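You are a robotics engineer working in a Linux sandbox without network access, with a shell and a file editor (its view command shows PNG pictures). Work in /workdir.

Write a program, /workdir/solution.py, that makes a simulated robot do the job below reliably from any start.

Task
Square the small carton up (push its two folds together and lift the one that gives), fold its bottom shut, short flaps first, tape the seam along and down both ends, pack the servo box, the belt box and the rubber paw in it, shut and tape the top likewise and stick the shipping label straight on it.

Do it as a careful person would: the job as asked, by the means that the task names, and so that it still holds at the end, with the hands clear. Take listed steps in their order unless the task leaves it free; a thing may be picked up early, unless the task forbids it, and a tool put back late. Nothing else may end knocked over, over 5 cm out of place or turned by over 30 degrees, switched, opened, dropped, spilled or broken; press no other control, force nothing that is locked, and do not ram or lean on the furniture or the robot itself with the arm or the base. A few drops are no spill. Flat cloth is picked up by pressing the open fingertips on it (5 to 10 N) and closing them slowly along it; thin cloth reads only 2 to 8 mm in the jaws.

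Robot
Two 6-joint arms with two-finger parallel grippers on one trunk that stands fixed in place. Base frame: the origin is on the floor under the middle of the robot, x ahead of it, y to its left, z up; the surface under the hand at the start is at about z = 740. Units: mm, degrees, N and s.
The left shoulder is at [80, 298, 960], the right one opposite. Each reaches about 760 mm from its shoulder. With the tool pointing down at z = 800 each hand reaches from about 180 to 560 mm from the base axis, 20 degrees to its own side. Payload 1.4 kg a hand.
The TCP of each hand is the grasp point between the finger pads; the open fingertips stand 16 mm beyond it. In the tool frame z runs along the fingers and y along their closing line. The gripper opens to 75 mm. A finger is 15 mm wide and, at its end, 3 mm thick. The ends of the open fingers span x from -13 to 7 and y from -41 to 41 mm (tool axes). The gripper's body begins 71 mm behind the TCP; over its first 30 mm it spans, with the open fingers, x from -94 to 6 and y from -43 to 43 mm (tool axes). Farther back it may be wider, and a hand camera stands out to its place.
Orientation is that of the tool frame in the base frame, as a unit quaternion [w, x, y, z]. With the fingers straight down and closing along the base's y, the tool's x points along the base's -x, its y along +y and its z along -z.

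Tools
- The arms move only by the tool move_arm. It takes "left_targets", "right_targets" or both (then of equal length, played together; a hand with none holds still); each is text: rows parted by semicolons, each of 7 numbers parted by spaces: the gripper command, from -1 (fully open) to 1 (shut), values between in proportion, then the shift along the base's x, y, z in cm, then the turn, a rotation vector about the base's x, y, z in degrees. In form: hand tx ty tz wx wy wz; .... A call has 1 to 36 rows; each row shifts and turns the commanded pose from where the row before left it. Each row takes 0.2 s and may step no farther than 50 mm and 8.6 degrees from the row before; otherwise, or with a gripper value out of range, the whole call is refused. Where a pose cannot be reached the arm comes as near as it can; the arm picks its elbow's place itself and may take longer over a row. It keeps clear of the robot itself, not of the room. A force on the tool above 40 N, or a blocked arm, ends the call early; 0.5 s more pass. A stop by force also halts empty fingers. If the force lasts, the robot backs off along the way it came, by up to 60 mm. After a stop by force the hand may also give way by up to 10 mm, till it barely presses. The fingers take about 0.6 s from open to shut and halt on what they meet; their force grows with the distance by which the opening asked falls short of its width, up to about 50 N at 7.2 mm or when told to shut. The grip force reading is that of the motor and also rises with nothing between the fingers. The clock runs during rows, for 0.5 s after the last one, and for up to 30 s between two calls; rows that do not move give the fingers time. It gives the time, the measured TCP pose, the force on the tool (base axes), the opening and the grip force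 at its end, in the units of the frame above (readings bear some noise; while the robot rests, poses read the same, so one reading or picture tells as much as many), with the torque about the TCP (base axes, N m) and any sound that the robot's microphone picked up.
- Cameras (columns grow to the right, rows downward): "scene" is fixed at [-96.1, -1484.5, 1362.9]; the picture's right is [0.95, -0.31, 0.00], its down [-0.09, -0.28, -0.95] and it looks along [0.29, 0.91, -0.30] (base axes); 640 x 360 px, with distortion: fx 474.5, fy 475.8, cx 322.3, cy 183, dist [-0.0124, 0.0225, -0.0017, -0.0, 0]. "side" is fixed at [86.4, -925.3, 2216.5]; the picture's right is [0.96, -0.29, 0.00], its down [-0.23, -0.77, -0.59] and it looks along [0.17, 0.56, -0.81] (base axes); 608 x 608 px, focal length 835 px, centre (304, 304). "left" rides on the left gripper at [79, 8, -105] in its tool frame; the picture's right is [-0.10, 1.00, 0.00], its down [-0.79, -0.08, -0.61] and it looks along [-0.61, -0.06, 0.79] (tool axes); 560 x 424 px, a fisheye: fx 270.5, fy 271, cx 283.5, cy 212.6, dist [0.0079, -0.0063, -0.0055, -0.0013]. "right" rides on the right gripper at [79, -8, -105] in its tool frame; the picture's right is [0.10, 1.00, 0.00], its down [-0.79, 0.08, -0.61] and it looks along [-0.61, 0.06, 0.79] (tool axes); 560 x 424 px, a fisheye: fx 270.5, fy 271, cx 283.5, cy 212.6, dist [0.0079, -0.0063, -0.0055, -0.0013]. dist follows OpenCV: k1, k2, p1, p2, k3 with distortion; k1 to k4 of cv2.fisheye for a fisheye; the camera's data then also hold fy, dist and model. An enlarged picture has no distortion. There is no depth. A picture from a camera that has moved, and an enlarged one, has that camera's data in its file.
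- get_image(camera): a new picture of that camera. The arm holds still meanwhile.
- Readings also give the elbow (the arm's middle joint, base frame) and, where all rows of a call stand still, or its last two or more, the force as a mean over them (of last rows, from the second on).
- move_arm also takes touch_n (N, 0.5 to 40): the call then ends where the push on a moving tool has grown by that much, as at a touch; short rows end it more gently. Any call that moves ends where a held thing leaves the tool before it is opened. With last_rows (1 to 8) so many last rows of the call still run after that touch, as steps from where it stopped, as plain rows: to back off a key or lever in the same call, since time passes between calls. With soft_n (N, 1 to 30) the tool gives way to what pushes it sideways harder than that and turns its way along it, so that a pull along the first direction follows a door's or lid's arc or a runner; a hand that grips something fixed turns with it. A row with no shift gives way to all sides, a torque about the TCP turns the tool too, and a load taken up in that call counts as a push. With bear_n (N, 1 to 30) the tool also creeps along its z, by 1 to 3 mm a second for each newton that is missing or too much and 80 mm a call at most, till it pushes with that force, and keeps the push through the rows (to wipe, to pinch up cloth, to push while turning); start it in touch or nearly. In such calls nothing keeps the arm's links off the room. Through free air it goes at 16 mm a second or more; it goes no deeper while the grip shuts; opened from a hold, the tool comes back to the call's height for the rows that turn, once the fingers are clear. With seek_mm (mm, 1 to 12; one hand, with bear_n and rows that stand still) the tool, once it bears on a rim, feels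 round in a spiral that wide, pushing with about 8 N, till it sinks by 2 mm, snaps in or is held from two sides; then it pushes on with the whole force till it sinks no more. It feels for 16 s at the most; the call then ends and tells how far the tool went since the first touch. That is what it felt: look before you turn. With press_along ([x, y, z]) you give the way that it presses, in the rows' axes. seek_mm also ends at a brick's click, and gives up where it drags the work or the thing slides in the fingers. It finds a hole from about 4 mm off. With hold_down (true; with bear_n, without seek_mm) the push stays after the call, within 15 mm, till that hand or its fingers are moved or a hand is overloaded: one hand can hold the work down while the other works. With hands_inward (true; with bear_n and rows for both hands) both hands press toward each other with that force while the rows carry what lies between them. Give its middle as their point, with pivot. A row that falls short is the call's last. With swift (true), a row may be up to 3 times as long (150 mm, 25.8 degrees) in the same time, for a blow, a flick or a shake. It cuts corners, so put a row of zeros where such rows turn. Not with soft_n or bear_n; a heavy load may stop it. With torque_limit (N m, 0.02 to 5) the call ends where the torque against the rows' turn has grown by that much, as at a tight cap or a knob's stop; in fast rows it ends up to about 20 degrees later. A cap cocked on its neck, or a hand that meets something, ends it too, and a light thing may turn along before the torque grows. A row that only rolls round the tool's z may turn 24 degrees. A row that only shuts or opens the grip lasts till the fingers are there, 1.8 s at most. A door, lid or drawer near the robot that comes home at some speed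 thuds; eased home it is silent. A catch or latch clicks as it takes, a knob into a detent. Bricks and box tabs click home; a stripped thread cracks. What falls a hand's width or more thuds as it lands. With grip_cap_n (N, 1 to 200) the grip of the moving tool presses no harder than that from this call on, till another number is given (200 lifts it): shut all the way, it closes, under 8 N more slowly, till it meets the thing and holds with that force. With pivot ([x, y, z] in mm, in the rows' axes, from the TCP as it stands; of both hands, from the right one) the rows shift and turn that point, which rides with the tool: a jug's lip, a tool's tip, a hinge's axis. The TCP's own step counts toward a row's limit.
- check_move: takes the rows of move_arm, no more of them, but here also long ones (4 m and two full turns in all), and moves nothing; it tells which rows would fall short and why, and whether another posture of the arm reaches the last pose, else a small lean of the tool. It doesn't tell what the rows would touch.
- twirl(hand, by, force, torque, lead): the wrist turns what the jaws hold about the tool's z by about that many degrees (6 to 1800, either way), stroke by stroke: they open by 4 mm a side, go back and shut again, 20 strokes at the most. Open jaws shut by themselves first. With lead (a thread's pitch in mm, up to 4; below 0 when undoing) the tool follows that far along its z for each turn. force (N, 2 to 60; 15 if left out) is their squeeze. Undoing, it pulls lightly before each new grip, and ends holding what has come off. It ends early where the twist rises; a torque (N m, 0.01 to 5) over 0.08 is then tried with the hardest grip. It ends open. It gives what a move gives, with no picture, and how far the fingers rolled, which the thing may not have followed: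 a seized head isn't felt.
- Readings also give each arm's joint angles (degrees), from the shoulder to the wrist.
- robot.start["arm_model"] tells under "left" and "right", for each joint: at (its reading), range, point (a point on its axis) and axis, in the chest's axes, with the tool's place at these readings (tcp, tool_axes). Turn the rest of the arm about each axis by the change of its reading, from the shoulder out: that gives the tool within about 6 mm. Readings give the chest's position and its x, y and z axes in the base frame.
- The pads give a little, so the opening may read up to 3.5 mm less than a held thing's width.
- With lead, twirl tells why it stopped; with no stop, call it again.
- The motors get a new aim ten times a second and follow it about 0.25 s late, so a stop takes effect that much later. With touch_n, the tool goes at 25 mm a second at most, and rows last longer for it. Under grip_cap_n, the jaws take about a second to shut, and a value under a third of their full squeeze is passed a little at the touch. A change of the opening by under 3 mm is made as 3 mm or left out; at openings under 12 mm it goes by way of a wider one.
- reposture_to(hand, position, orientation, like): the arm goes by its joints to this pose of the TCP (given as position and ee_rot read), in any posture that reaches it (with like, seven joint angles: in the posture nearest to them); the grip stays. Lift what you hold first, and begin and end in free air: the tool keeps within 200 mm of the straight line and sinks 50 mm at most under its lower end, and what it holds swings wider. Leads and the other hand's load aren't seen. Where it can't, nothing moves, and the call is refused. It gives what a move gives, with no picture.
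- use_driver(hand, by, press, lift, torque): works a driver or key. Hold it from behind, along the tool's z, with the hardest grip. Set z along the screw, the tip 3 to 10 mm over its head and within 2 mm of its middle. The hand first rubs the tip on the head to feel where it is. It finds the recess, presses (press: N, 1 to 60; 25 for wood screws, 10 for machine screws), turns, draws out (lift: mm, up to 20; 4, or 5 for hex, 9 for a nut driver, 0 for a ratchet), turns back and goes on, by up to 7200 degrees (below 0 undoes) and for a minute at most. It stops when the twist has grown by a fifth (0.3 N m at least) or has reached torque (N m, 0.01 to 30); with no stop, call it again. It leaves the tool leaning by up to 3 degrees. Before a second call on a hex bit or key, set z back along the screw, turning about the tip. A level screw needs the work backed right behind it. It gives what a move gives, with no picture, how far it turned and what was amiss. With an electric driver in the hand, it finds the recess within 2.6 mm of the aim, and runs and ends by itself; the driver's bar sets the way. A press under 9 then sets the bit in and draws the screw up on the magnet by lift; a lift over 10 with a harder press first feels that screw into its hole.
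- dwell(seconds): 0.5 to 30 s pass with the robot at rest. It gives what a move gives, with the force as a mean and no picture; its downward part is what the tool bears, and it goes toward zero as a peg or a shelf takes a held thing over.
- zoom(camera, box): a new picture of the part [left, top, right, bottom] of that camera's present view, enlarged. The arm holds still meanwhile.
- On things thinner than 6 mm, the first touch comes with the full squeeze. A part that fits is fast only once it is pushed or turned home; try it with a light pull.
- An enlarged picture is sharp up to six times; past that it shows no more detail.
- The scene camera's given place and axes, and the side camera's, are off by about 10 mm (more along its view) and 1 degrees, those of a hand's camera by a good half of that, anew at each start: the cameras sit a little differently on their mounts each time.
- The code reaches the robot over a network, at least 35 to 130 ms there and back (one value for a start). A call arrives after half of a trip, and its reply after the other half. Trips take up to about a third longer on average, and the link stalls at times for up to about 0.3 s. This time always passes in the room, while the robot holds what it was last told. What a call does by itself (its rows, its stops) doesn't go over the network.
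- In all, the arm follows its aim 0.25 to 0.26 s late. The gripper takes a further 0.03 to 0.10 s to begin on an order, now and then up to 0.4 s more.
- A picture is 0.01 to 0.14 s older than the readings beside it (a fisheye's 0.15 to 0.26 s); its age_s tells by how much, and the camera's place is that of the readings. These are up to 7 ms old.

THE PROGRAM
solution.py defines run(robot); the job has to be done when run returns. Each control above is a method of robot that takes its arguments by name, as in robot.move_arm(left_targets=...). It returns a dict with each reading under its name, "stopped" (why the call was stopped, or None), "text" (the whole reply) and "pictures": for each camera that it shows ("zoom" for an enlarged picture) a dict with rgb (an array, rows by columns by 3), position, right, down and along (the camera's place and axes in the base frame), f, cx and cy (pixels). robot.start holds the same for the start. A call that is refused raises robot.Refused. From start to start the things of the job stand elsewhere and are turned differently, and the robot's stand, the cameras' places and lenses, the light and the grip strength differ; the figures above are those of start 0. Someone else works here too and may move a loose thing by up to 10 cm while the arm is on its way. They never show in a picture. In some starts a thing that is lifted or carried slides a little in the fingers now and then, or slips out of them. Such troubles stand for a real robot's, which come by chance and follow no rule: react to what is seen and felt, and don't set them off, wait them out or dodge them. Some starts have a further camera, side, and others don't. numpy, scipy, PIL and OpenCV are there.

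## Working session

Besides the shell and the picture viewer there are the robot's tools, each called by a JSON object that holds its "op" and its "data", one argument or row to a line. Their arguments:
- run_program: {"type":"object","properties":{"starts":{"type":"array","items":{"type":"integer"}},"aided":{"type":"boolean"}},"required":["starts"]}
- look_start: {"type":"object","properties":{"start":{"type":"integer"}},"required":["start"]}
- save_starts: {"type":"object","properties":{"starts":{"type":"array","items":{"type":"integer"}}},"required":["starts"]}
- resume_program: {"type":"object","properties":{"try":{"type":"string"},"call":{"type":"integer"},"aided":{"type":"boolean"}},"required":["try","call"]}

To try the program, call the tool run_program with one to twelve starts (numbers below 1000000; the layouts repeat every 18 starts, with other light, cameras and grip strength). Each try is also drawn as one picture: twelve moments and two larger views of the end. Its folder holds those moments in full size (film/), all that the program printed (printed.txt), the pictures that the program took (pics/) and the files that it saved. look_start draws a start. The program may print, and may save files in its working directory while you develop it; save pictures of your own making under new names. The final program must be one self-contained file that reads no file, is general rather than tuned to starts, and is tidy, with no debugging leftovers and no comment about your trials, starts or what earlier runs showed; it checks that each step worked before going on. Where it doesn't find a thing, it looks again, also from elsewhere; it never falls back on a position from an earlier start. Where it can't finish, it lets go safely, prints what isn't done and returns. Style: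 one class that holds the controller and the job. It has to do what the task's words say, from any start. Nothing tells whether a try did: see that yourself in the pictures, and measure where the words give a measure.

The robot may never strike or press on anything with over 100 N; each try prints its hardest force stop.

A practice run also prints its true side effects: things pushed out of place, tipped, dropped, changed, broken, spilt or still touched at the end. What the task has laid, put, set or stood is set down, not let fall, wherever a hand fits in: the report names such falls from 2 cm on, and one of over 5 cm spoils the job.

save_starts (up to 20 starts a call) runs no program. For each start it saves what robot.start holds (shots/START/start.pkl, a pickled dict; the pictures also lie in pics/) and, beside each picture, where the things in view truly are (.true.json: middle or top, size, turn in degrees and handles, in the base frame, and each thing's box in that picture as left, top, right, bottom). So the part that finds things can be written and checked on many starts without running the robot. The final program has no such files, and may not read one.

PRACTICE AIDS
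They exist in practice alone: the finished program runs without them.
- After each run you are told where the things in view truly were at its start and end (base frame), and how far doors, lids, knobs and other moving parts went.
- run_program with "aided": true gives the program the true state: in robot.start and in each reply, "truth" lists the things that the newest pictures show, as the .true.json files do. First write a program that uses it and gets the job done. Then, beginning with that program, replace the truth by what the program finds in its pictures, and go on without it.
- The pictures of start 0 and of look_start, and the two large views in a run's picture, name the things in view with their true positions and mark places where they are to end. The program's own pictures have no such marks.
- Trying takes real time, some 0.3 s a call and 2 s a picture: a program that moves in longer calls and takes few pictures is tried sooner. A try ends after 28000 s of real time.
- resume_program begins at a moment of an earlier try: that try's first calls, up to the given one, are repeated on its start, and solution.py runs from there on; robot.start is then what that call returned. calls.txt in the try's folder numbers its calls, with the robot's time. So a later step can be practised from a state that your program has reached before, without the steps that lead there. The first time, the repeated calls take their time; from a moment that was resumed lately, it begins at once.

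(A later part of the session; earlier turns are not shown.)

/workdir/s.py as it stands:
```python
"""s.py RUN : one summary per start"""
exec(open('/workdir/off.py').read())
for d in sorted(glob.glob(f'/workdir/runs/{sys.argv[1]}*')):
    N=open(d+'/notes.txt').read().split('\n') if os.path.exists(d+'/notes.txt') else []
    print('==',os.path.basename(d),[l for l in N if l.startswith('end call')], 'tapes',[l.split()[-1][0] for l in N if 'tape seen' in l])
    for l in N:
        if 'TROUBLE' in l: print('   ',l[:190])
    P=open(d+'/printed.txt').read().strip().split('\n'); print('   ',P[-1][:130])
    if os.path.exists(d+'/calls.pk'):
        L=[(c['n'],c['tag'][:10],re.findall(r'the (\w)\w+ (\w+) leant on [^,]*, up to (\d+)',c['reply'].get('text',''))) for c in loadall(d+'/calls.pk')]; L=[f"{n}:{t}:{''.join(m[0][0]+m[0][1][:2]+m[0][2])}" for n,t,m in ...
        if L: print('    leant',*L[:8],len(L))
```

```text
truly, at the end (base frame, mm): small carton middle [489.0, -16.0, 790.0], turned -45.0 degrees; servo box middle [416.0, -95.0, 759.0], turned -42.0 degrees; small carton inside top [435.0, -70.0, 748.0], turned -45.0 degrees; belt box middle [459.0, -49.0, 760.0], turned 136.0 degrees; shipping label middle [412.0, -94.0, 840.0], turned -135.0 degrees; small carton back top flap middle [412.0, -102.0, 838.0], turned to 90.3 degrees (shut 90.0, open 0.0); small carton left top flap middle [386.0, -19.0, 828.0], turned to 99.8 degrees (shut 90.0, open 0.0); small carton front top flap middle [462.0, -43.0, 838.0], turned to 90.5 degrees (shut 90.0, open 0.0); small carton left wall middle [358.0, 7.0, 790.0], turned to 87.4 degrees (shut 90.0, open 0.0); small carton back wall middle [385.0, -129.0, 790.0], turned to 92.6 degrees (shut 90.0, open 0.0); small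 carton right top flap middle [488.0, -127.0, 826.0], turned to 101.6 degrees (shut 90.0, open 0.0); red tape gun middle [487.0, -394.0, 769.0], turned -18.0 degrees; small carton left bottom flap middle [386.0, -19.0, 745.0], turned to 89.7 degrees (shut 90.0, open 0.0); small carton back bottom flap middle [412.0, -102.0, 742.0], turned to 90.0 degrees (shut 90.0, open 0.0); small carton front bottom flap middle [462.0, -43.0, 742.0], turned to 90.0 degrees (shut 90.0, open 0.0); small carton right wall middle [516.0, -152.0, 790.0], turned to 87.4 degrees (shut 90.0, open 0.0)
truly, parts that move: small carton front bottom flap turns from 90 (shut) to 0 (open) degrees: 0 at the start, -21.5 to 90.6 on the way, 90 at the end; small carton left bottom flap turns from 90 (shut) to 0 (open) degrees: 0 at the start, 0 to 168.9 on the way, 89.7 at the end; small carton back bottom flap turns from 90 (shut) to 0 (open) degrees: 0 at the start, -15.1 to 90.6 on the way, 90 at the end; small carton right bottom flap turns from 90 (shut) to 0 (open) degrees: -0 at the start, -2 to 170.3 on the way, 89.7 at the end; small carton left wall turns from 90 (shut) to 0 (open) degrees: 2 at the start, 2 to 135 on the way, 87.4 at the end; small carton back wall turns from 90 (shut) to 0 (open) degrees: 178 at the start, 45 to 178 on the way, 92.6 at the end; small carton right wall turns from 90 (shut) to 0 (open) degrees: 2 at the start, 2 to 135 on the way, 87.4 at the end; small carton left top flap turns from 90 (shut) to 0 (open) degrees: 0 at the start, 0 to 168.1 on the way, 99.8 at the end
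The carton is packed, taped and labelled.

start 83: the program ran to its end; ended at 1937 s after 940 calls; force stops 0; side effects: none; picture: runs/085_start83/film.png
truly, at the start (base frame, mm): small carton middle [446.0, -114.0, 742.0], turned -115.0 degrees; servo box middle [414.0, 139.0, 764.0], turned 98.0 degrees; small carton inside top [408.0, -96.0, 818.0], turned -115.0 degrees; belt box middle [328.0, 183.0, 761.0], turned 93.0 degrees; rubber paw middle [403.0, 242.0, 764.0], turned -85.0 degrees; shipping label middle [560.0, 187.0, 815.0], turned -85.0 degrees; order board middle [372.0, 187.0, 744.0], turned 95.0 degrees; small carton front bottom flap middle [368.0, -77.0, 742.0], turned to 0.0 degrees (shut 90.0, open 0.0); small carton back bottom flap middle [304.0, -213.0, 751.0], turned to 0.0 degrees (shut 90.0, open 0.0); small carton left bottom flap middle [387.0, -47.0, 748.0], turned to 0.0 degrees (shut 90.0, open 0.0); small carton right bottom flap middle [292.0, -246.0, 744.0], turned to -0.0 degrees (shut 90.0, open 0.0); small carton back wall middle [382.0, -250.0, 751.0], turned to 178.0 degrees (shut 90.0, open 0.0); small carton left wall middle [461.0, -82.0, 748.0], turned to 2.0 degrees (shut 90.0, open 0.0); label feeder middle [586.0, 190.0, 777.0], turned -85.0 degrees; small carton right wall middle [367.0, -282.0, 744.0], turned to 2.0 degrees (shut 90.0, open 0.0); small carton left top flap middle [536.0, -118.0, 748.0], turned to 0.0 degrees (shut 90.0, open 0.0)
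truly, at the end (base frame, mm): small carton middle [494.0, -29.0, 790.0], turned -44.0 degrees; servo box middle [427.0, -98.0, 761.0], turned 138.0 degrees; small carton inside top [441.0, -84.0, 748.0], turned -44.0 degrees; belt box middle [480.0, -64.0, 759.0], turned -46.0 degrees; rubber paw middle [430.0, -99.0, 794.0], turned 145.0 degrees; shipping label middle [424.0, -109.0, 840.0], turned -135.0 degrees; small carton left top flap middle [391.0, -34.0, 828.0], turned to 98.8 degrees (shut 90.0, open 0.0); small carton front top flap middle [467.0, -57.0, 838.0], turned to 90.5 degrees (shut 90.0, open 0.0); small carton back top flap middle [418.0, -117.0, 838.0], turned to 90.2 degrees (shut 90.0, open 0.0); small carton right top flap middle [495.0, -139.0, 830.0], turned to 97.0 degrees (shut 90.0, open 0.0); small carton left wall middle [362.0, -9.0, 790.0], turned to 87.4 degrees (shut 90.0, open 0.0); small carton back wall middle [392.0, -144.0, 790.0], turned to 92.6 degrees (shut 90.0, open 0.0); small carton left bottom flap middle [391.0, -34.0, 745.0], turned to 89.7 degrees (shut 90.0, open 0.0); red tape gun middle [451.0, -441.0, 769.0], turned 1.0 degrees; small carton front bottom flap middle [467.0, -57.0, 742.0], turned to 90.0 degrees (shut 90.0, open 0.0); small carton back bottom flap middle [418.0, -117.0, 742.0], turned to 90.0 degrees (shut 90.0, open 0.0)
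truly, parts that move: small carton front bottom flap turns from 90 (shut) to 0 (open) degrees: 0 at the start, -21 to 90.5 on the way, 90 at the end; small carton back bottom flap turns from 90 (shut) to 0 (open) degrees: 0 at the start, -15.3 to 90.5 on the way, 90 at the end; small carton left bottom flap turns from 90 (shut) to 0 (open) degrees: 0 at the start, 0 to 169.2 on the way, 89.7 at the end; small carton right bottom flap turns from 90 (shut) to 0 (open) degrees: -0 at the start, -2.5 to 168 on the way, 89.7 at the end; small carton back wall turns from 90 (shut) to 0 (open) degrees: 178 at the start, 45 to 178 on the way, 92.6 at the end; small carton left wall turns from 90 (shut) to 0 (open) degrees: 2 at the start, 2 to 135 on the way, 87.4 at the end; small carton right wall turns from 90 (shut) to 0 (open) degrees: 2 at the start, 2 to 135 on the way, 87.4 at the end; small carton left top flap turns from 90 (shut) to 0 (open) degrees: 0 at the start, 0 to 169.3 on the way, 98.8 at the end
Trouble: the belt box is not in the jaws.
The carton is packed, taped and labelled.

start 85: the program ran to its end; ended at 1750 s after 905 calls; force stops 0; side effects: none; picture: runs/085_start85/film.png
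truly, at the start (base frame, mm): small carton middle [450.0, -66.0, 742.0], turned -80.0 degrees; servo box middle [404.0, 185.0, 764.0], turned 78.0 degrees; small carton inside top [408.0, -73.0, 818.0], turned -80.0 degrees; belt box middle [338.0, 256.0, 761.0], turned 73.0 degrees; rubber paw middle [429.0, 286.0, 764.0], turned -105.0 degrees; shipping label middle [559.0, 215.0, 815.0], turned -64.0 degrees; order board middle [381.0, 245.0, 744.0], turned 75.0 degrees; small carton left bottom flap middle [363.0, -45.0, 748.0], turned to 0.0 degrees (shut 90.0, open 0.0); small carton front bottom flap middle [365.0, -81.0, 742.0], turned to 0.0 degrees (shut 90.0, open 0.0); small carton left wall middle [444.0, -31.0, 748.0], turned to 2.0 degrees (shut 90.0, open 0.0); small carton back bottom flap middle [391.0, -228.0, 751.0], turned to 0.0 degrees (shut 90.0, open 0.0); label feeder middle [582.0, 226.0, 777.0], turned -64.0 degrees; small carton right bottom flap middle [401.0, -262.0, 744.0], turned to -0.0 degrees (shut 90.0, open 0.0); small carton back wall middle [476.0, -214.0, 751.0], turned to 178.0 degrees (shut 90.0, open 0.0); small carton left top flap middle [525.0, -17.0, 748.0], turned to 0.0 degrees (shut 90.0, open 0.0); small carton front top flap middle [535.0, -51.0, 742.0], turned to 0.0 degrees (shut 90.0, open 0.0)
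truly, at the end (base frame, mm): small carton middle [470.0, 10.0, 790.0], turned -31.0 degrees; servo box middle [416.0, -79.0, 759.0], turned 152.0 degrees; small carton inside top [430.0, -56.0, 748.0], turned -31.0 degrees; belt box middle [447.0, -25.0, 760.0], turned 150.0 degrees; rubber paw middle [422.0, -75.0, 792.0], turned 68.0 degrees; shipping label middle [559.0, 215.0, 815.0], turned -64.0 degrees; small carton front top flap middle [454.0, -16.0, 861.0], turned to 53.4 degrees (shut 90.0, open 0.0); small carton back top flap middle [413.0, -99.0, 861.0], turned to 53.4 degrees (shut 90.0, open 0.0); small carton left top flap middle [370.0, -18.0, 828.0], turned to 99.2 degrees (shut 90.0, open 0.0); small carton left wall middle [337.0, 0.0, 790.0], turned to 87.4 degrees (shut 90.0, open 0.0); small carton back wall middle [397.0, -125.0, 790.0], turned to 92.6 degrees (shut 90.0, open 0.0); small carton right top flap middle [496.0, -96.0, 829.0], turned to 97.1 degrees (shut 90.0, open 0.0); small carton left bottom flap middle [371.0, -18.0, 745.0], turned to 89.7 degrees (shut 90.0, open 0.0); small carton right wall middle [529.0, -114.0, 790.0], turned to 87.4 degrees (shut 90.0, open 0.0); small carton front bottom flap middle [450.0, -22.0, 742.0], turned to 90.0 degrees (shut 90.0, open 0.0); small carton back bottom flap middle [416.0, -92.0, 742.0], turned to 90.0 degrees (shut 90.0, open 0.0)
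truly, parts that move: small carton left bottom flap turns from 90 (shut) to 0 (open) degrees: 0 at the start, 0 to 169.5 on the way, 89.7 at the end; small carton front bottom flap turns from 90 (shut) to 0 (open) degrees: 0 at the start, -21 to 90.6 on the way, 90 at the end; small carton left wall turns from 90 (shut) to 0 (open) degrees: 2 at the start, 2 to 135 on the way, 87.4 at the end; small carton back bottom flap turns from 90 (shut) to 0 (open) degrees: 0 at the start, -16.1 to 90.4 on the way, 90 at the end; small carton right bottom flap turns from 90 (shut) to 0 (open) degrees: -0 at the start, -0.8 to 163.4 on the way, 89.7 at the end; small carton back wall turns from 90 (shut) to 0 (open) degrees: 178 at the start, 45 to 178 on the way, 92.6 at the end; small carton left top flap turns from 90 (shut) to 0 (open) degrees: 0 at the start, 0 to 168.8 on the way, 99.2 at the end; small carton front top flap turns from 90 (shut) to 0 (open) degrees: 0 at the start, -15.6 to 90.6 on the way, 53.4 at the end
Trouble: the right hand comes down on something.
Trouble: the right hand comes down on something.
Trouble: the right hand comes down on something.
Trouble: the right hand comes down on something.
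Trouble: 4 tries did not do it.
Trouble: the right hand comes down on something.
Trouble: the right hand comes down on something.
Trouble: the right hand comes down on something.
Trouble: the right hand comes down on something.
Trouble: 4 tries did not do it.
Not done: tape the top; stick the label on; put the tape gun back.

start 86: the program ran to its end; ended at 1919 s after 902 calls; force stops 0; side effects: none; picture: runs/085_start86/film.png
truly, at the start (base frame, mm): small carton middle [509.0, -70.0, 742.0], turned -68.0 degrees; servo box middle [378.0, 270.0, 764.0], turned -83.0 degrees; small carton inside top [470.0, -86.0, 818.0], turned -68.0 degrees; belt box middle [464.0, 225.0, 761.0], turned -88.0 degrees; rubber paw middle [388.0, 167.0, 764.0], turned 94.0 degrees; shipping label middle [567.0, 206.0, 815.0], turned -92.0 degrees; order board middle [420.0, 221.0, 744.0], turned -86.0 degrees; small carton left bottom flap middle [419.0, -68.0, 748.0], turned to 0.0 degrees (shut 90.0, open 0.0); small carton front bottom flap middle [429.0, -102.0, 742.0], turned to 0.0 degrees (shut 90.0, open 0.0); label feeder middle [593.0, 205.0, 777.0], turned -92.0 degrees; small carton left wall middle [495.0, -37.0, 748.0], turned to 2.0 degrees (shut 90.0, open 0.0); small carton back bottom flap middle [486.0, -241.0, 751.0], turned to 0.0 degrees (shut 90.0, open 0.0); small carton left top flap middle [571.0, -6.0, 748.0], turned to 0.0 degrees (shut 90.0, open 0.0); small carton right bottom flap middle [502.0, -272.0, 744.0], turned to -0.0 degrees (shut 90.0, open 0.0); small carton front top flap middle [588.0, -37.0, 742.0], turned to 0.0 degrees (shut 90.0, open 0.0); small carton back wall middle [565.0, -208.0, 751.0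], turned to 178.0 degrees (shut 90.0, open 0.0)
truly, at the end (base frame, mm): small carton middle [497.0, -15.0, 790.0], turned -45.0 degrees; servo box middle [426.0, -91.0, 759.0], turned 139.0 degrees; small carton inside top [443.0, -69.0, 748.0], turned -45.0 degrees; belt box middle [466.0, -44.0, 760.0], turned -46.0 degrees; rubber paw middle [428.0, -92.0, 792.0], turned -173.0 degrees; shipping label middle [424.0, -92.0, 840.0], turned -135.0 degrees; small carton left top flap middle [394.0, -19.0, 829.0], turned to 98.4 degrees (shut 90.0, open 0.0); small carton front top flap middle [470.0, -42.0, 838.0], turned to 90.4 degrees (shut 90.0, open 0.0); small carton back top flap middle [421.0, -102.0, 838.0], turned to 90.2 degrees (shut 90.0, open 0.0); small carton left wall middle [366.0, 7.0, 790.0], turned to 87.4 degrees (shut 90.0, open 0.0); small carton right top flap middle [497.0, -125.0, 829.0], turned to 98.2 degrees (shut 90.0, open 0.0); small carton back wall middle [394.0, -129.0, 790.0], turned to 92.6 degrees (shut 90.0, open 0.0); small carton left bottom flap middle [394.0, -19.0, 745.0], turned to 89.7 degrees (shut 90.0, open 0.0); red tape gun middle [521.0, -420.0, 769.0], turned -9.0 degrees; small carton front bottom flap middle [470.0, -42.0, 742.0], turned to 90.0 degrees (shut 90.0, open 0.0); small carton back bottom flap middle [421.0, -102.0, 742.0], turned to 90.0 degrees (shut 90.0, open 0.0)
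truly, parts that move: small carton left bottom flap turns from 90 (shut) to 0 (open) degrees: 0 at the start, 0 to 168.9 on the way, 89.7 at the end; small carton front bottom flap turns from 90 (shut) to 0 (open) degrees: 0 at the start, -20.7 to 90.6 on the way, 90 at the end; small carton left wall turns from 90 (shut) to 0 (open) degrees: 2 at the start, 2 to 135 on the way, 87.4 at the end; small carton back bottom flap turns from 90 (shut) to 0 (open) degrees: 0 at the start, -13.7 to 90.6 on the way, 90 at the end; small carton left top flap turns from 90 (shut) to 0 (open) degrees: 0 at the start, 0 to 168.6 on the way, 98.4 at the end; small carton right bottom flap turns from 90 (shut) to 0 (open) degrees: -0 at the start, -2.2 to 170.7 on the way, 89.7 at the end; small carton front top flap turns from 90 (shut) to 0 (open) degrees: 0 at the start, -15.4 to 90.5 on the way, 90.4 at the end; small carton back wall turns from 90 (shut) to 0 (open) degrees: 178 at the start, 45 to 178 on the way, 92.6 at the end
Trouble: the left hand comes down on something.
Trouble: the tape does not take hold.
The carton is packed, taped and labelled.

start 87: the program ran to its end; ended at 1633 s after 812 calls; force stops 0; side effects: none; picture: runs/085_start87/film.png
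truly, at the start (base frame, mm): small carton middle [447.0, -85.0, 742.0], turned -97.0 degrees; servo box middle [377.0, 294.0, 764.0], turned -86.0 degrees; small carton inside top [406.0, -80.0, 818.0], turned -97.0 degrees; belt box middle [460.0, 244.0, 761.0], turned -91.0 degrees; rubber paw middle [381.0, 190.0, 764.0], turned 91.0 degrees; shipping label middle [586.0, 211.0, 815.0], turned -72.0 degrees; order board middle [416.0, 243.0, 744.0], turned -89.0 degrees; small carton left bottom flap middle [370.0, -40.0, 748.0], turned to 0.0 degrees (shut 90.0, open 0.0); small carton front bottom flap middle [362.0, -75.0, 742.0], turned to 0.0 degrees (shut 90.0, open 0.0); label feeder middle [610.0, 219.0, 777.0], turned -72.0 degrees; small carton back bottom flap middle [343.0, -223.0, 751.0], turned to 0.0 degrees (shut 90.0, open 0.0); small carton left wall middle [452.0, -51.0, 748.0], turned to 2.0 degrees (shut 90.0, open 0.0); small carton right bottom flap middle [342.0, -259.0, 744.0], turned to -0.0 degrees (shut 90.0, open 0.0); small carton back wall middle [429.0, -234.0, 751.0], turned to 178.0 degrees (shut 90.0, open 0.0); small carton right wall middle [424.0, -269.0, 744.0], turned to 2.0 degrees (shut 90.0, open 0.0); small carton left top flap middle [534.0, -61.0, 748.0], turned to 0.0 degrees (shut 90.0, open 0.0)
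truly, at the end (base frame, mm): small carton middle [487.0, -13.0, 790.0], turned -47.0 degrees; servo box middle [414.0, -89.0, 759.0], turned 137.0 degrees; small carton inside top [431.0, -66.0, 748.0], turned -47.0 degrees; belt box middle [460.0, -44.0, 760.0], turned -46.0 degrees; rubber paw middle [415.0, -85.0, 792.0], turned 177.0 degrees; shipping label middle [408.0, -90.0, 840.0], turned -136.0 degrees; small carton front top flap middle [459.0, -39.0, 838.0], turned to 90.5 degrees (shut 90.0, open 0.0); small carton left top flap middle [384.0, -13.0, 828.0], turned to 98.8 degrees (shut 90.0, open 0.0); small carton back top flap middle [408.0, -97.0, 838.0], turned to 90.2 degrees (shut 90.0, open 0.0); small carton right top flap middle [483.0, -123.0, 829.0], turned to 97.8 degrees (shut 90.0, open 0.0); small carton left wall middle [357.0, 14.0, 790.0], turned to 87.4 degrees (shut 90.0, open 0.0); small carton back wall middle [380.0, -123.0, 790.0], turned to 92.6 degrees (shut 90.0, open 0.0); red tape gun middle [460.0, -452.0, 769.0], turned 12.0 degrees; small carton left bottom flap middle [384.0, -13.0, 745.0], turned to 89.7 degrees (shut 90.0, open 0.0); small carton front bottom flap middle [459.0, -39.0, 742.0], turned to 90.0 degrees (shut 90.0, open 0.0); small carton right wall middle [510.0, -150.0, 790.0], turned to 87.4 degrees (shut 90.0, open 0.0)
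truly, parts that move: small carton left bottom flap turns from 90 (shut) to 0 (open) degrees: 0 at the start, 0 to 169.1 on the way, 89.7 at the end; small carton front bottom flap turns from 90 (shut) to 0 (open) degrees: 0 at the start, -20.4 to 90.5 on the way, 90 at the end; small carton back bottom flap turns from 90 (shut) to 0 (open) degrees: 0 at the start, -14 to 90.5 on the way, 90 at the end; small carton left wall turns from 90 (shut) to 0 (open) degrees: 2 at the start, 2 to 135 on the way, 87.4 at the end; small carton right bottom flap turns from 90 (shut) to 0 (open) degrees: -0 at the start, -1.7 to 168.6 on the way, 89.7 at the end; small carton back wall turns from 90 (shut) to 0 (open) degrees: 178 at the start, 45 to 178 on the way, 92.6 at the end; small carton right wall turns from 90 (shut) to 0 (open) degrees: 2 at the start, 2 to 135 on the way, 87.4 at the end; small carton left top flap turns from 90 (shut) to 0 (open) degrees: 0 at the start, 0 to 169.2 on the way, 98.8 at the end
The carton is packed, taped and labelled.

start 88: the program ran to its end; ended at 2133 s after 995 calls; force stops 1, the hardest at 40 N; side effects: none; picture: runs/085_start88/film.png
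truly, at the start (base frame, mm): small carton middle [433.0, 27.0, 742.0], turned -89.0 degrees; servo box middle [294.0, 316.0, 764.0], turned 7.0 degrees; small carton inside top [391.0, 26.0, 818.0], turned -89.0 degrees; belt box middle [340.0, 402.0, 761.0], turned 2.0 degrees; rubber paw middle [397.0, 326.0, 764.0], turned -176.0 degrees; shipping label middle [507.0, 309.0, 815.0], turned -87.0 degrees; small carton front bottom flap middle [347.0, 25.0, 742.0], turned to 0.0 degrees (shut 90.0, open 0.0); small carton left bottom flap middle [350.0, 60.0, 748.0], turned to 0.0 degrees (shut 90.0, open 0.0); small carton back bottom flap middle [350.0, -125.0, 751.0], turned to 0.0 degrees (shut 90.0, open 0.0); small carton right bottom flap middle [355.0, -160.0, 744.0], turned to -0.0 degrees (shut 90.0, open 0.0); small carton left wall middle [432.0, 62.0, 748.0], turned to 2.0 degrees (shut 90.0, open 0.0); order board middle [343.0, 358.0, 744.0], turned 4.0 degrees; small carton back wall middle [437.0, -123.0, 751.0], turned to 178.0 degrees (shut 90.0, open 0.0); small carton right wall middle [438.0, -158.0, 744.0], turned to 2.0 degrees (shut 90.0, open 0.0); small carton left top flap middle [514.0, 64.0, 748.0], turned to 0.0 degrees (shut 90.0, open 0.0); small carton front top flap middle [519.0, 29.0, 742.0], turned to 0.0 degrees (shut 90.0, open 0.0)
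truly, at the end (base frame, mm): small carton middle [480.0, -33.0, 790.0], turned -43.0 degrees; servo box middle [411.0, -107.0, 759.0], turned 139.0 degrees; small carton inside top [427.0, -89.0, 748.0], turned -43.0 degrees; belt box middle [453.0, -61.0, 760.0], turned 135.0 degrees; rubber paw middle [419.0, -108.0, 792.0], turned -36.0 degrees; shipping label middle [418.0, -119.0, 840.0], turned -132.0 degrees; small carton left top flap middle [377.0, -39.0, 829.0], turned to 98.5 degrees (shut 90.0, open 0.0); small carton front top flap middle [454.0, -61.0, 838.0], turned to 90.2 degrees (shut 90.0, open 0.0); small carton back top flap middle [406.0, -121.0, 838.0], turned to 90.2 degrees (shut 90.0, open 0.0); small carton left wall middle [348.0, -14.0, 790.0], turned to 87.4 degrees (shut 90.0, open 0.0); small carton right top flap middle [482.0, -143.0, 829.0], turned to 97.5 degrees (shut 90.0, open 0.0); small carton back wall middle [379.0, -149.0, 790.0], turned to 92.6 degrees (shut 90.0, open 0.0); small carton left bottom flap middle [377.0, -39.0, 745.0], turned to 89.7 degrees (shut 90.0, open 0.0); red tape gun middle [414.0, -388.0, 769.0], turned 2.0 degrees; small carton front bottom flap middle [454.0, -61.0, 742.0], turned to 90.0 degrees (shut 90.0, open 0.0); small carton back bottom flap middle [406.0, -121.0, 742.0], turned to 90.0 degrees (shut 90.0, open 0.0)
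truly, parts that move: small carton front bottom flap turns from 90 (shut) to 0 (open) degrees: 0 at the start, -20.9 to 90.6 on the way, 90 at the end; small carton left bottom flap turns from 90 (shut) to 0 (open) degrees: 0 at the start, 0 to 169.5 on the way, 89.7 at the end; small carton back bottom flap turns from 90 (shut) to 0 (open) degrees: 0 at the start, -14.3 to 90.5 on the way, 90 at the end; small carton right bottom flap turns from 90 (shut) to 0 (open) degrees: -0 at the start, -2.2 to 169.3 on the way, 89.7 at the end; small carton left wall turns from 90 (shut) to 0 (open) degrees: 2 at the start, 2 to 135 on the way, 87.4 at the end; small carton back wall turns from 90 (shut) to 0 (open) degrees: 178 at the start, 45 to 178 on the way, 92.6 at the end; small carton right wall turns from 90 (shut) to 0 (open) degrees: 2 at the start, 2 to 135 on the way, 87.4 at the end; small carton left top flap turns from 90 (shut) to 0 (open) degrees: 0 at the start, 0 to 168.7 on the way, 98.5 at the end
Trouble: the tape gun has slid in the jaws.
Trouble: the tape gun has slid in the jaws.
while letting go: a move ended early: stopped in row 1 (right hand): the force on the tool passed its limit at 40 N (the readings are from after the stop); the commanded pose is now the measured one
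Trouble: the belt box is not in the jaws.
The carton is packed, taped and labelled.

start 89: the program ran to its end; ended at 1691 s after 822 calls; force stops 0; side effects: none; picture: runs/085_start89/film.png
truly, at the start (base frame, mm): servo box middle [446.0, 312.0, 764.0], turned 87.0 degrees; small carton inside top [456.0, 43.0, 818.0], turned -106.0 degrees; belt box middle [369.0, 371.0, 761.0], turned 82.0 degrees; rubber paw middle [454.0, 415.0, 764.0], turned -96.0 degrees; shipping label middle [601.0, 333.0, 815.0], turned -114.0 degrees; small carton back bottom flap middle [372.0, -88.0, 751.0], turned to 0.0 degrees (shut 90.0, open 0.0); small carton front bottom flap middle [413.0, 56.0, 742.0], turned to 0.0 degrees (shut 90.0, open 0.0); small carton right bottom flap middle [366.0, -123.0, 744.0], turned to -0.0 degrees (shut 90.0, open 0.0); small carton left bottom flap middle [427.0, 88.0, 748.0], turned to 0.0 degrees (shut 90.0, open 0.0); small carton back wall middle [455.0, -112.0, 751.0], turned to 178.0 degrees (shut 90.0, open 0.0); small carton right wall middle [445.0, -146.0, 744.0], turned to 2.0 degrees (shut 90.0, open 0.0); order board middle [413.0, 367.0, 744.0], turned 84.0 degrees; small carton left wall middle [506.0, 65.0, 748.0], turned to 2.0 degrees (shut 90.0, open 0.0); small carton back top flap middle [538.0, -136.0, 751.0], turned to 0.0 degrees (shut 90.0, open 0.0); small carton right top flap middle [524.0, -169.0, 744.0], turned to -0.0 degrees (shut 90.0, open 0.0); small carton front top flap middle [579.0, 8.0, 742.0], turned to 0.0 degrees (shut 90.0, open 0.0)
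truly, at the end (base frame, mm): small carton middle [488.0, -6.0, 790.0], turned -46.0 degrees; small carton inside top [433.0, -59.0, 748.0], turned -46.0 degrees; belt box middle [458.0, -39.0, 760.0], turned 133.0 degrees; rubber paw middle [415.0, -79.0, 792.0], turned -82.0 degrees; shipping label middle [412.0, -80.0, 840.0], turned -136.0 degrees; small carton front top flap middle [460.0, -32.0, 838.0], turned to 90.4 degrees (shut 90.0, open 0.0); small carton left top flap middle [385.0, -7.0, 828.0], turned to 98.9 degrees (shut 90.0, open 0.0); small carton back top flap middle [409.0, -90.0, 838.0], turned to 90.2 degrees (shut 90.0, open 0.0); small carton right top flap middle [485.0, -116.0, 830.0], turned to 96.9 degrees (shut 90.0, open 0.0); small carton left wall middle [357.0, 19.0, 790.0], turned to 87.4 degrees (shut 90.0, open 0.0); small carton back wall middle [382.0, -117.0, 790.0], turned to 92.6 degrees (shut 90.0, open 0.0); red tape gun middle [490.0, -359.0, 769.0], turned 8.0 degrees; small carton left bottom flap middle [385.0, -7.0, 745.0], turned to 89.7 degrees (shut 90.0, open 0.0); small carton right wall middle [512.0, -142.0, 790.0], turned to 87.4 degrees (shut 90.0, open 0.0); small carton front bottom flap middle [460.0, -32.0, 742.0], turned to 90.0 degrees (shut 90.0, open 0.0); small carton back bottom flap middle [409.0, -90.0, 742.0], turned to 90.0 degrees (shut 90.0, open 0.0)
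truly, parts that move: small carton back bottom flap turns from 90 (shut) to 0 (open) degrees: 0 at the start, -14.3 to 90.6 on the way, 90 at the end; small carton front bottom flap turns from 90 (shut) to 0 (open) degrees: 0 at the start, -20 to 90.5 on the way, 90 at the end; small carton right bottom flap turns from 90 (shut) to 0 (open) degrees: -0 at the start, -1.8 to 169.5 on the way, 89.7 at the end; small carton left bottom flap turns from 90 (shut) to 0 (open) degrees: 0 at the start, 0 to 169.5 on the way, 89.7 at the end; small carton back wall turns from 90 (shut) to 0 (open) degrees: 178 at the start, 45 to 178 on the way, 92.6 at the end; small carton right wall turns from 90 (shut) to 0 (open) degrees: 2 at the start, 2 to 135 on the way, 87.4 at the end; small carton left wall turns from 90 (shut) to 0 (open) degrees: 2 at the start, 2 to 135 on the way, 87.4 at the end; small carton back top flap turns from 90 (shut) to 0 (open) degrees: 0 at the start, -21.5 to 90.6 on the way, 90.2 at the end
The carton is packed, taped and labelled.
```

```bash
cd /workdir && python3 s.py 085 2>&1 | cut -c1-200 | head -70; cat t16.py | head -20; cat t40.py | head -20
```

```text
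== 085_start73 ['end call 848 t 1759.4 cpu 142'] tapes ['T', 'T']
    The carton is packed, taped and labelled.
== 085_start74 ['end call 908 t 1840.4 cpu 137'] tapes ['F', 'T', 'T']
    327   TROUBLE the tape does not take hold ['attempt', 'once', 'run_tape']
    The carton is packed, taped and labelled.
== 085_start76 ['end call 888 t 1809.3 cpu 136'] tapes ['T', 'T']
    The carton is packed, taped and labelled.
== 085_start77 ['end call 811 t 1650.9 cpu 121'] tapes ['T', 'T']
    The carton is packed, taped and labelled.
== 085_start78 ['end call 840 t 1714.2 cpu 112'] tapes ['T', 'T']
    The carton is packed, taped and labelled.
== 085_start80 ['end call 904 t 1908.1 cpu 146'] tapes ['F', 'T', 'T']
    The carton is packed, taped and labelled.
== 085_start83 ['end call 940 t 1934.7 cpu 140'] tapes ['T', 'F', 'T']
    491   TROUBLE the belt box is not in the jaws ['attempt', 'put_in', 'take_item']
    The carton is packed, taped and labelled.
== 085_start85 ['end call 905 t 1750.2 cpu 182'] tapes ['T', 'F', 'F', 'F', 'F', 'F', 'F', 'F', 'F']
    684   TROUBLE the right hand comes down on something ['once', 'take_gun', 'lower']
    713   TROUBLE the right hand comes down on something ['once', 'take_gun', 'lower']
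    740   TROUBLE the right hand comes down on something ['once', 'take_gun', 'lower']
    767   TROUBLE the right hand comes down on something ['once', 'take_gun', 'lower']
    778   TROUBLE 4 tries did not do it ['attempt', 'tape']
    805   TROUBLE the right hand comes down on something ['once', 'take_gun', 'lower']
    834   TROUBLE the right hand comes down on something ['once', 'take_gun', 'lower']
    863   TROUBLE the right hand comes down on something ['once', 'take_gun', 'lower']
    892   TROUBLE the right hand comes down on something ['once', 'take_gun', 'lower']
    903   TROUBLE 4 tries did not do it ['attempt', 'again', 'tape']
    Not done: tape the top; stick the label on; put the tape gun back.
== 085_start86 ['end call 902 t 1917.3 cpu 167'] tapes ['T', 'F', 'T']
    472   TROUBLE the left hand comes down on something ['put_in', 'take_item', 'lower']
    708   TROUBLE the tape does not take hold ['attempt', 'once', 'run_tape']
    The carton is packed, taped and labelled.
== 085_start87 ['end call 812 t 1630.4 cpu 118'] tapes ['T', 'T']
    The carton is packed, taped and labelled.
== 085_start88 ['end call 995 t 2130.6 cpu 182'] tapes ['F', 'F', 'T', 'T']
    362   TROUBLE the tape gun has slid in the jaws ['run_tape', 'gun_in_hand', 'gun_in_hand']
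    402   TROUBLE the tape gun has slid in the jaws ['run_tape', 'gun_in_hand', 'gun_in_hand']
    622   TROUBLE the belt box is not in the jaws ['attempt', 'put_in', 'take_item']
    The carton is packed, taped and labelled.
== 085_start89 ['end call 822 t 1689.1 cpu 115'] tapes ['T', 'T']
    The carton is packed, taped and labelled.
exec(open('off.py').read())
d=rundir(sys.argv[1])
for c in loadall(d+'/calls.pk'):
    if int(sys.argv[2])<=c['n']<=int(sys.argv[3]) and c['name'] in('move_arm','dwell'):
        r=c['reply']; print(c['n'],*[f"{h[0]} {r[h+'_position']} F {r[h+'_wrist_force']} w {r[h+'_width']} ff {r[h+'_finger_force']}" for h in HANDS if h+'_targets' in c['args']],r.get('heard') or '',r['stopped'] or '')
exec(open('off.py').read())
d=rundir(sys.argv[1])
for c in loadall(d+'/calls.pk'):
    if c['n'] in map(int,sys.argv[2:]):
        print(c['n'],c['name'])
        for k,v in c['args'].items(): print('  ',k,str(v).replace('; ','\n      ').replace(';','\n      ') if len(str(v))>0 else v)
        print(c['reply']['text'][:1500])
```

```bash
cd /workdir && grep -n -i "gun\|trouble\|==\|step" runs/085_start85/notes.txt | cut -c1-220 | tail -50
```

```text
8:65   gun True 392 -600 29 0 ([435.0, -573.0, 769.0], 32.0, 0)
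10:== 2 lay the flat carton out call 66 t 165.7 cpu 30
13:== 3 square the carton up call 82 t 197.3 cpu 33
17:== 4 stand it on its top call 108 t 253.3 cpu 35
21:== 5 turn the carton to shut its bottom call 139 t 313.9 cpu 39
24:== 6 fold the short flaps of the bottom call 152 t 340.8 cpu 43
29:== 7 fold the long flaps of the bottom call 223 t 489.9 cpu 55
34:== 8 tape the bottom call 281 t 611.1 cpu 64
36:293   gun True 395 -600 29 0 ([435.0, -573.0, 769.0], 32.0, 0)
38:356   gun True 394 -599 29 0 ([434.0, -574.0, 769.0], 32.0, 0)
42:== 9 tip the carton over call 363 t 770.7 cpu 69
46:== 10 stand it on its bottom call 401 t 841.7 cpu 70
49:== 11 turn it for packing call 416 t 869.9 cpu 74
52:== 12 pack the servo box, the belt box and the rubber paw call 433 t 895.7 cpu 78
67:== 13 turn the carton to shut its top call 520 t 1058.8 cpu 89
70:== 14 fold the short flaps of the top call 535 t 1084.0 cpu 97
75:== 15 fold the long flaps of the top call 611 t 1226.0 cpu 107
80:== 16 tape the top call 666 t 1334.7 cpu 116
82:679   gun True 394 -600 29 0 ([434.0, -574.0, 769.0], 32.0, 0)
83:684   TROUBLE the right hand comes down on something ['once', 'take_gun', 'lower']
84:690   gun True 393 -598 29 0 ([434.0, -574.0, 769.0], 32.0, 0)
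89:708   gun True 394 -600 29 0 ([434.0, -574.0, 769.0], 32.0, 0)
90:713   TROUBLE the right hand comes down on something ['once', 'take_gun', 'lower']
91:719   gun True 393 -600 29 0 ([434.0, -574.0, 769.0], 32.0, 0)
96:735   gun True 394 -600 29 0 ([434.0, -574.0, 769.0], 32.0, 0)
97:740   TROUBLE the right hand comes down on something ['once', 'take_gun', 'lower']
98:746   gun True 394 -599 29 0 ([434.0, -574.0, 769.0], 32.0, 0)
103:762   gun True 394 -600 29 0 ([434.0, -574.0, 769.0], 32.0, 0)
104:767   TROUBLE the right hand comes down on something ['once', 'take_gun', 'lower']
105:773   gun True 393 -599 29 0 ([434.0, -574.0, 769.0], 32.0, 0)
111:    try: return step()
114:    self.insist(lambda: self.sealed, once, lambda: (self.see_gun(), self.see_tape()), tries=4)
121:778   TROUBLE 4 tries did not do it ['attempt', 'tape']
122:782   gun True 392 -599 28 0 ([434.0, -574.0, 769.0], 32.0, 0)
124:== 16 tape the top call 786 t 1548.5 cpu 151
126:800   gun True 394 -600 29 0 ([434.0, -574.0, 769.0], 32.0, 0)
127:805   TROUBLE the right hand comes down on something ['once', 'take_gun', 'lower']
128:811   gun True 393 -598 28 0 ([434.0, -574.0, 769.0], 32.0, 0)
133:829   gun True 394 -600 29 0 ([434.0, -574.0, 769.0], 32.0, 0)
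134:834   TROUBLE the right hand comes down on something ['once', 'take_gun', 'lower']
135:840   gun True 393 -598 28 0 ([434.0, -574.0, 769.0], 32.0, 0)
140:858   gun True 394 -601 29 0 ([434.0, -574.0, 769.0], 32.0, 0)
141:863   TROUBLE the right hand comes down on something ['once', 'take_gun', 'lower']
142:869   gun True 392 -598 28 0 ([434.0, -574.0, 769.0], 32.0, 0)
147:887   gun True 394 -600 29 0 ([434.0, -574.0, 769.0], 32.0, 0)
148:892   TROUBLE the right hand comes down on something ['once', 'take_gun', 'lower']
149:898   gun True 392 -598 28 0 ([434.0, -574.0, 769.0], 32.0, 0)
155:    try: return step()
158:    self.insist(lambda: self.sealed, once, lambda: (self.see_gun(), self.see_tape()), tries=4)
165:903   TROUBLE 4 tries did not do it ['attempt', 'again', 'tape']
```

```bash
cd /workdir && head -3 runs/085_start85/moves.txt | cut -c1-250; awk '$1>=293 && $1<=301' runs/085_start85/moves.txt | cut -c1-250; echo; awk '$1>=679 && $1<=686' runs/085_start85/moves.txt | cut -c1-250;  python3 t16.py 085_start85 293 300; python3 t16.py 085_start85 679 686; python3 t16.py 085_start85 708 713; head -9 runs/085_start85/notes.txt | cut -c1-250
```

```text
51 take_gun | r at 368 -498 807 miss -1 1 -3 lag -1 1 -2 0 0 0 F -1 -0 1 w 61.6 
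52 take_gun | r at 367 -498 804 miss 1 1 -0 lag -0 2 -3 1 0 0 F -1 0 2 w 61.6 
53 lower | r at 366 -496 785 miss 1 -1 1 lag 0 2 -2 1 0 0 F -1 1 0 w 61.6 
294 take_gun | r at 372 -638 814 miss -6 4 -10 lag -5 3 -8 0 1 0 F -0 0 1 w 61.8 
295 take_gun | r at 368 -635 805 miss -2 2 -1 lag -6 5 -9 0 1 0 F 2 -2 0 w 61.8 
296 take_gun | r at 366 -633 801 miss 0 -1 3 lag -6 4 -7 0 0 0 F 1 -2 -1 w 61.8 
297 take_gun | r at 366 -633 802 miss 1 -0 2 lag -6 4 -5 0 0 0 F -1 1 -0 w 61.8 
298 lower | r at 366 -634 789 miss -0 -0 -3 lag -6 4 -6 0 0 0 F -2 2 2 w 61.8 
299 lower | r at 367 -635 775 miss -1 2 -1 lag -6 5 -7 0 0 0 F -1 0 1 w 61.8 
300 take_gun | r at 367 -634 763 miss -0 0 -1 lag -6 5 -8 0 0 0 F 0 -0 2 w 61.8 

680 take_gun | r at 374 -640 815 miss -10 7 -11 lag -8 6 -8 0 0 -1 F -1 1 1 w 61.8 
681 take_gun | r at 366 -634 800 miss -1 0 4 lag -9 6 -5 -0 0 -1 F 2 -3 -0 w 61.8 
682 take_gun | r at 362 -631 795 miss 2 -2 9 lag -7 4 2 -1 -0 -1 F 2 -2 -1 w 61.8 
683 take_gun | r at 362 -631 799 miss 2 -2 5 lag -5 3 6 -1 -1 -1 F 1 -0 -2 w 61.8 
684 lower | r at 366 -639 798 miss -2 6 -12 lag -6 5 -0 -1 -1 -1 F 2 -2 1 w 61.8 
686 withdraw | l at 373 -23 941 miss 1 -6 8 lag 0 0 0 0 0 0 F 0 1 -2 w 46.6 
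294 r [406.5, -638.1, 824.0] F [-0.2, 0.0, 0.8] w 61.8 ff 0.1  
295 r [401.9, -635.9, 815.0] F [1.6, -1.9, 0.4] w 61.8 ff 0.1  
296 r [400.1, -633.7, 811.2] F [1.1, -2.2, -0.7] w 61.8 ff 0.1  
297 r [399.7, -634.2, 811.5] F [-0.6, 0.8, -0.2] w 61.8 ff 0.1  
298 r [400.5, -634.4, 798.8] F [-1.7, 2.2, 2.1] w 61.8 ff 0.1  
299 r [401.2, -636.1, 784.5] F [-1.1, 0.4, 1.2] w 61.8 ff 0.0  
300 r [400.8, -634.8, 773.0] F [0.0, -0.1, 2.2] w 61.8 ff 0.2  
680 r [408.8, -640.6, 824.9] F [-1.1, 1.3, 0.8] w 61.8 ff 0.1  
681 r [399.8, -634.6, 809.1] F [1.9, -2.9, -0.3] w 61.8 ff 0.0  
682 r [395.9, -632.6, 804.7] F [1.8, -1.9, -1.4] w 61.8 ff 0.0  
683 r [395.8, -632.6, 808.5] F [0.8, -0.5, -2.2] w 61.8 ff 0.0  
684 r [400.7, -639.9, 808.7] F [1.6, -1.8, 0.7] w 61.8 ff 0.1  
685 l [393.2, -7.4, 857.4] F [1.1, -0.7, 3.7] w 47.1 ff 1.4  
686 l [375.5, 7.6, 948.5] F [0.2, 0.8, -1.8] w 46.6 ff 0.1  
709 r [409.0, -642.0, 823.6] F [0.8, -2.0, 0.7] w 62.0 ff 0.1  
710 r [398.2, -631.8, 805.4] F [1.7, -2.6, -0.6] w 62.0 ff 0.0  
711 r [397.9, -633.6, 808.9] F [1.8, -2.5, 0.1] w 62.0 ff 0.1  
712 r [397.6, -634.7, 811.2] F [1.5, -2.0, -0.4] w 62.0 ff 0.2  
713 r [400.3, -639.4, 808.2] F [-1.5, 1.1, 0.9] w 62.0 ff 0.0  
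== 0 survey the table call 0 t 0.0 cpu 1
bench [425. -70.] gun [ 427.7 -471.5   10.     0. ] carton 446 -162 -83
42   gun True 421 -472 11 0 ([459.0, -442.0, 769.0], 14.0, 0)
46   carton 0.29 guess 446 -162 -83 2 0 0 0 0 fit 440 -163 -83 2 0 0 0 0 true 463 -141 -80 2 0 -0 0 0 z 742 1.1s
48 s0 wall 2 b 0 0 0 0 t 0 0 0 0 [450.0, -66.0, 742.0] -80.0 0
== 1 lay the tape gun ready call 48 t 136.1 cpu 28
50   gun True 421 -471 11 0 ([459.0, -442.0, 769.0], 14.0, 0)
65   gun True 392 -600 29 0 ([435.0, -573.0, 769.0], 32.0, 0)
66 s1 wall 2 b 0 0 0 0 t 0 0 0 0 [450.0, -66.0, 742.0] -80.0 0
```

```bash
cd /workdir && cat > t45.py <<'EOF'
import glob,re,sys,numpy as np
rows=[]
for f in sorted(glob.glob(f'runs/{sys.argv[1]}*/moves.txt')):
    for l in open(f):
        m=re.match(r'(\d+) lower \| (\w) at (.*?) miss (.*?) lag (.*?) F (.*?) w',l)
        if m:
            miss=np.array(m[4].split(),float); lag=np.array(m[5].split(),float); F=np.array(m[6].split(),float)
            rows.append((f[5:16],int(m[1]),m[2],miss[2],lag[2]-0.5*miss[2],F[2]))
for h in 'lr':
    a=np.array([r[3:] for r in rows if r[2]==h]); print(h,len(a))
    print(' miss',np.percentile(a[:,0],[0,5,25,50,75,95,100])); print(' miss+lag',np.percentile(a[:,0]+a[:,1],[0,5,25,50,75,95,100])); print(' Fz',np.percentile(a[:,2],[0,5,25,50,75,95,100]))
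for r in rows:
    if r[3]<-5 or r[5]>4: print(r)
EOF
python3 t45.py 085; awk '$1>=466 && $1<=475' runs/085_start86/moves.txt | cut -c1-200; grep -n "^4[67][0-9]" runs/085_start86/notes.txt | cut -c1-200
```

```text
l 78
 miss [-15.    -6.    -1.     0.     0.75   1.15   2.  ]
 miss+lag [-24.5    -7.725  -5.875  -4.5    -3.5    -1.5     0.   ]
 Fz [ 0.  0.  1.  1.  2.  2. 10.]
r 114
 miss [-15.   -11.35  -3.    -1.     0.     0.35   3.  ]
 miss+lag [-11.     -9.675  -7.     -5.25   -4.     -1.15    1.5  ]
 Fz [-1.  0.  1.  1.  2.  2.  2.]
('085_start74', 585, 'l', np.float64(-7.0), np.float64(5.5), np.float64(2.0))
('085_start83', 505, 'l', np.float64(-6.0), np.float64(1.0), np.float64(1.0))
('085_start85', 684, 'r', np.float64(-12.0), np.float64(6.0), np.float64(1.0))
('085_start85', 713, 'r', np.float64(-12.0), np.float64(5.0), np.float64(1.0))
('085_start85', 740, 'r', np.float64(-11.0), np.float64(4.5), np.float64(0.0))
('085_start85', 767, 'r', np.float64(-15.0), np.float64(4.5), np.float64(1.0))
('085_start85', 805, 'r', np.float64(-11.0), np.float64(4.5), np.float64(2.0))
('085_start85', 834, 'r', np.float64(-12.0), np.float64(5.0), np.float64(1.0))
('085_start85', 863, 'r', np.float64(-12.0), np.float64(3.0), np.float64(0.0))
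('085_start85', 892, 'r', np.float64(-12.0), np.float64(4.0), np.float64(2.0))
('085_start86', 471, 'l', np.float64(-6.0), np.float64(-7.0), np.float64(6.0))
('085_start86', 472, 'l', np.float64(-15.0), np.float64(-9.5), np.float64(10.0))
('085_start86', 487, 'l', np.float64(-6.0), np.float64(1.0), np.float64(1.0))
('085_start86', 888, 'r', np.float64(-6.0), np.float64(1.0), np.float64(0.0))
('085_start88', 984, 'r', np.float64(-7.0), np.float64(0.5), np.float64(0.0))
467 take_item | l at 442 243 869 miss -0 -1 -7 lag -0 -1 -6 0 0 -0 F 2 -1 1 w 61.0 
468 take_item | l at 442 243 862 miss -0 -1 -0 lag -0 -2 -6 0 0 -0 F -0 0 1 w 61.0 
470 take_item | l at 446 242 815 miss -1 0 -1 lag -1 -2 -7 0 0 -0 F -1 1 2 w 61.0 
471 lower | l at 445 242 788 miss 0 -0 -6 lag -1 -2 -10 0 0 -0 F -1 -0 6 w 60.6 
472 lower | l at 445 243 787 miss 0 -1 -15 lag -1 -2 -17 0 0 -0 F -3 -0 10 w 60.6 
474 withdraw | l at 434 244 872 miss 3 -3 5 lag 0 0 0 0 0 0 F -0 1 -2 w 74.7 
57:462   carton 0.25 guess 386 -55 -134 92 0 2 3 2 fit 383 -50 -133 93 1 1 3 -2 true 403 -53 -133 93 0 0 1 -2 z 790 2.8s
58:465   spot belt box True 443 224 748 -87.0 (90, 40, 26) ([464.0, 225.0, 761.0], -88.0, 0)
59:469   spot belt box True 446 224 748 -87.0 (90, 40, 26) ([464.0, 225.0, 761.0], -88.0, 0)
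60:472   TROUBLE the left hand comes down on something ['put_in', 'take_item', 'lower']
61:477   spot belt box True 408 272 748 87.0 (90, 40, 26) ([426.0, 273.0, 761.0], -92.0, 0)
```

```bash
cd /workdir && awk '$1>=484 && $1<=493' runs/085_start83/moves.txt | cut -c1-200; grep  "^4[89][0-9]\|^50[0-9]" runs/085_start83/notes.txt | cut -c1-200; python3 t16.py 085_start83 488 492; echo;  awk '$1>=615 && $1<=624' runs/085_start88/moves.txt | cut -c1-200; grep  "^6[123][0-9]" runs/085_start88/notes.txt | cut -c1-200; python3 t16.py 085_start88 619 623
```

```text
485 take_item | l at 318 193 868 miss 1 1 -6 lag 1 1 -5 0 0 -0 F -1 -0 1 w 60.8 
486 take_item | l at 318 194 863 miss 1 -1 -1 lag 2 0 -5 0 0 -0 F -0 1 1 w 60.8 
488 take_item | l at 319 194 814 miss 1 -1 -0 lag 2 -0 -5 1 0 -0 F 0 -1 1 w 60.8 
489 lower | l at 319 192 780 miss 1 1 2 lag 3 -0 -4 1 0 -0 F -1 2 2 w 60.8 
490 lower | l at 320 192 771 miss -1 1 1 lag 2 0 -4 1 0 -0 F -0 -0 0 w 60.8 
493 withdraw | l at 314 196 857 miss 5 -5 2 lag 0 0 0 0 0 0 F -1 1 -0 w 16.1 
482   spot belt box True 320 175 748 -87.0 (90, 40, 26) ([328.0, 183.0, 761.0], 93.0, 0)
487   spot belt box True 321 175 748 -87.0 (90, 40, 26) ([328.0, 183.0, 761.0], 93.0, 0)
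491   TROUBLE the belt box is not in the jaws ['attempt', 'put_in', 'take_item']
496   spot belt box True 380 137 748 -84.0 (90, 40, 26) ([390.0, 144.0, 761.0], 97.0, 0)
500   spot belt box True 382 137 748 -84.0 (90, 40, 26) ([390.0, 144.0, 761.0], 97.0, 0)
488 l [324.6, 201.2, 816.2] F [0.3, -0.7, 0.7] w 60.8 ff 0.0  
489 l [324.8, 199.9, 782.0] F [-1.2, 1.6, 1.5] w 60.8 ff 0.1  
490 l [326.0, 199.8, 772.9] F [-0.4, -0.2, 0.5] w 60.8 ff 0.0  
491 l [326.4, 201.2, 772.4] F [-0.1, -0.5, 1.2] w 0.0 ff 8.7  
492 l [324.6, 202.0, 772.1] F [0.0, -0.5, -1.4] w 16.1 ff 0.1  

617 take_item | l at 301 402 866 miss -1 1 -4 lag -1 0 -3 0 0 -0 F 0 0 2 w 61.0 
619 take_item | l at 300 403 815 miss -1 0 -1 lag -2 0 -4 0 1 -0 F -2 -0 2 w 61.0 
620 lower | l at 299 403 782 miss 0 0 0 lag -2 1 -4 0 1 -0 F -1 0 2 w 61.0 
621 lower | l at 299 404 772 miss -0 -1 0 lag -2 0 -4 0 1 -0 F -0 0 1 w 60.7 
624 withdraw | l at 296 403 854 miss 4 1 4 lag 0 0 0 0 0 0 F 1 0 -2 w 16.1 
612   carton 0.23 guess 385 -53 -133 93 -2 -0 1 -0 fit 383 -51 -132 93 -1 -0 1 -2 true 400 -53 -134 93 -0 0 1 0 z 790 6.3s
615   spot belt box True 318 404 748 3.0 (90, 40, 26) ([340.0, 402.0, 761.0], 2.0, 0)
618   spot belt box True 317 404 748 3.0 (90, 40, 26) ([340.0, 402.0, 761.0], 2.0, 0)
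622   TROUBLE the belt box is not in the jaws ['attempt', 'put_in', 'take_item']
627   spot belt box True 281 344 748 6.0 (90, 40, 26) ([303.0, 342.0, 761.0], 5.0, 0)
630   spot belt box True 281 343 748 6.0 (90, 40, 26) ([303.0, 342.0, 761.0], 5.0, 0)
619 l [317.9, 406.4, 812.6] F [-1.8, -0.1, 1.6] w 61.0 ff 0.0  
620 l [316.8, 406.2, 778.6] F [-1.0, 0.2, 1.8] w 61.0 ff 0.0  
621 l [317.0, 407.3, 768.7] F [-0.5, 0.3, 1.4] w 60.7 ff 0.0  
622 l [314.4, 406.6, 766.4] F [1.2, -0.3, -0.6] w 0.0 ff 40.4  
623 l [314.2, 407.0, 766.5] F [0.2, 0.0, 0.4] w 16.1 ff 0.1  
```

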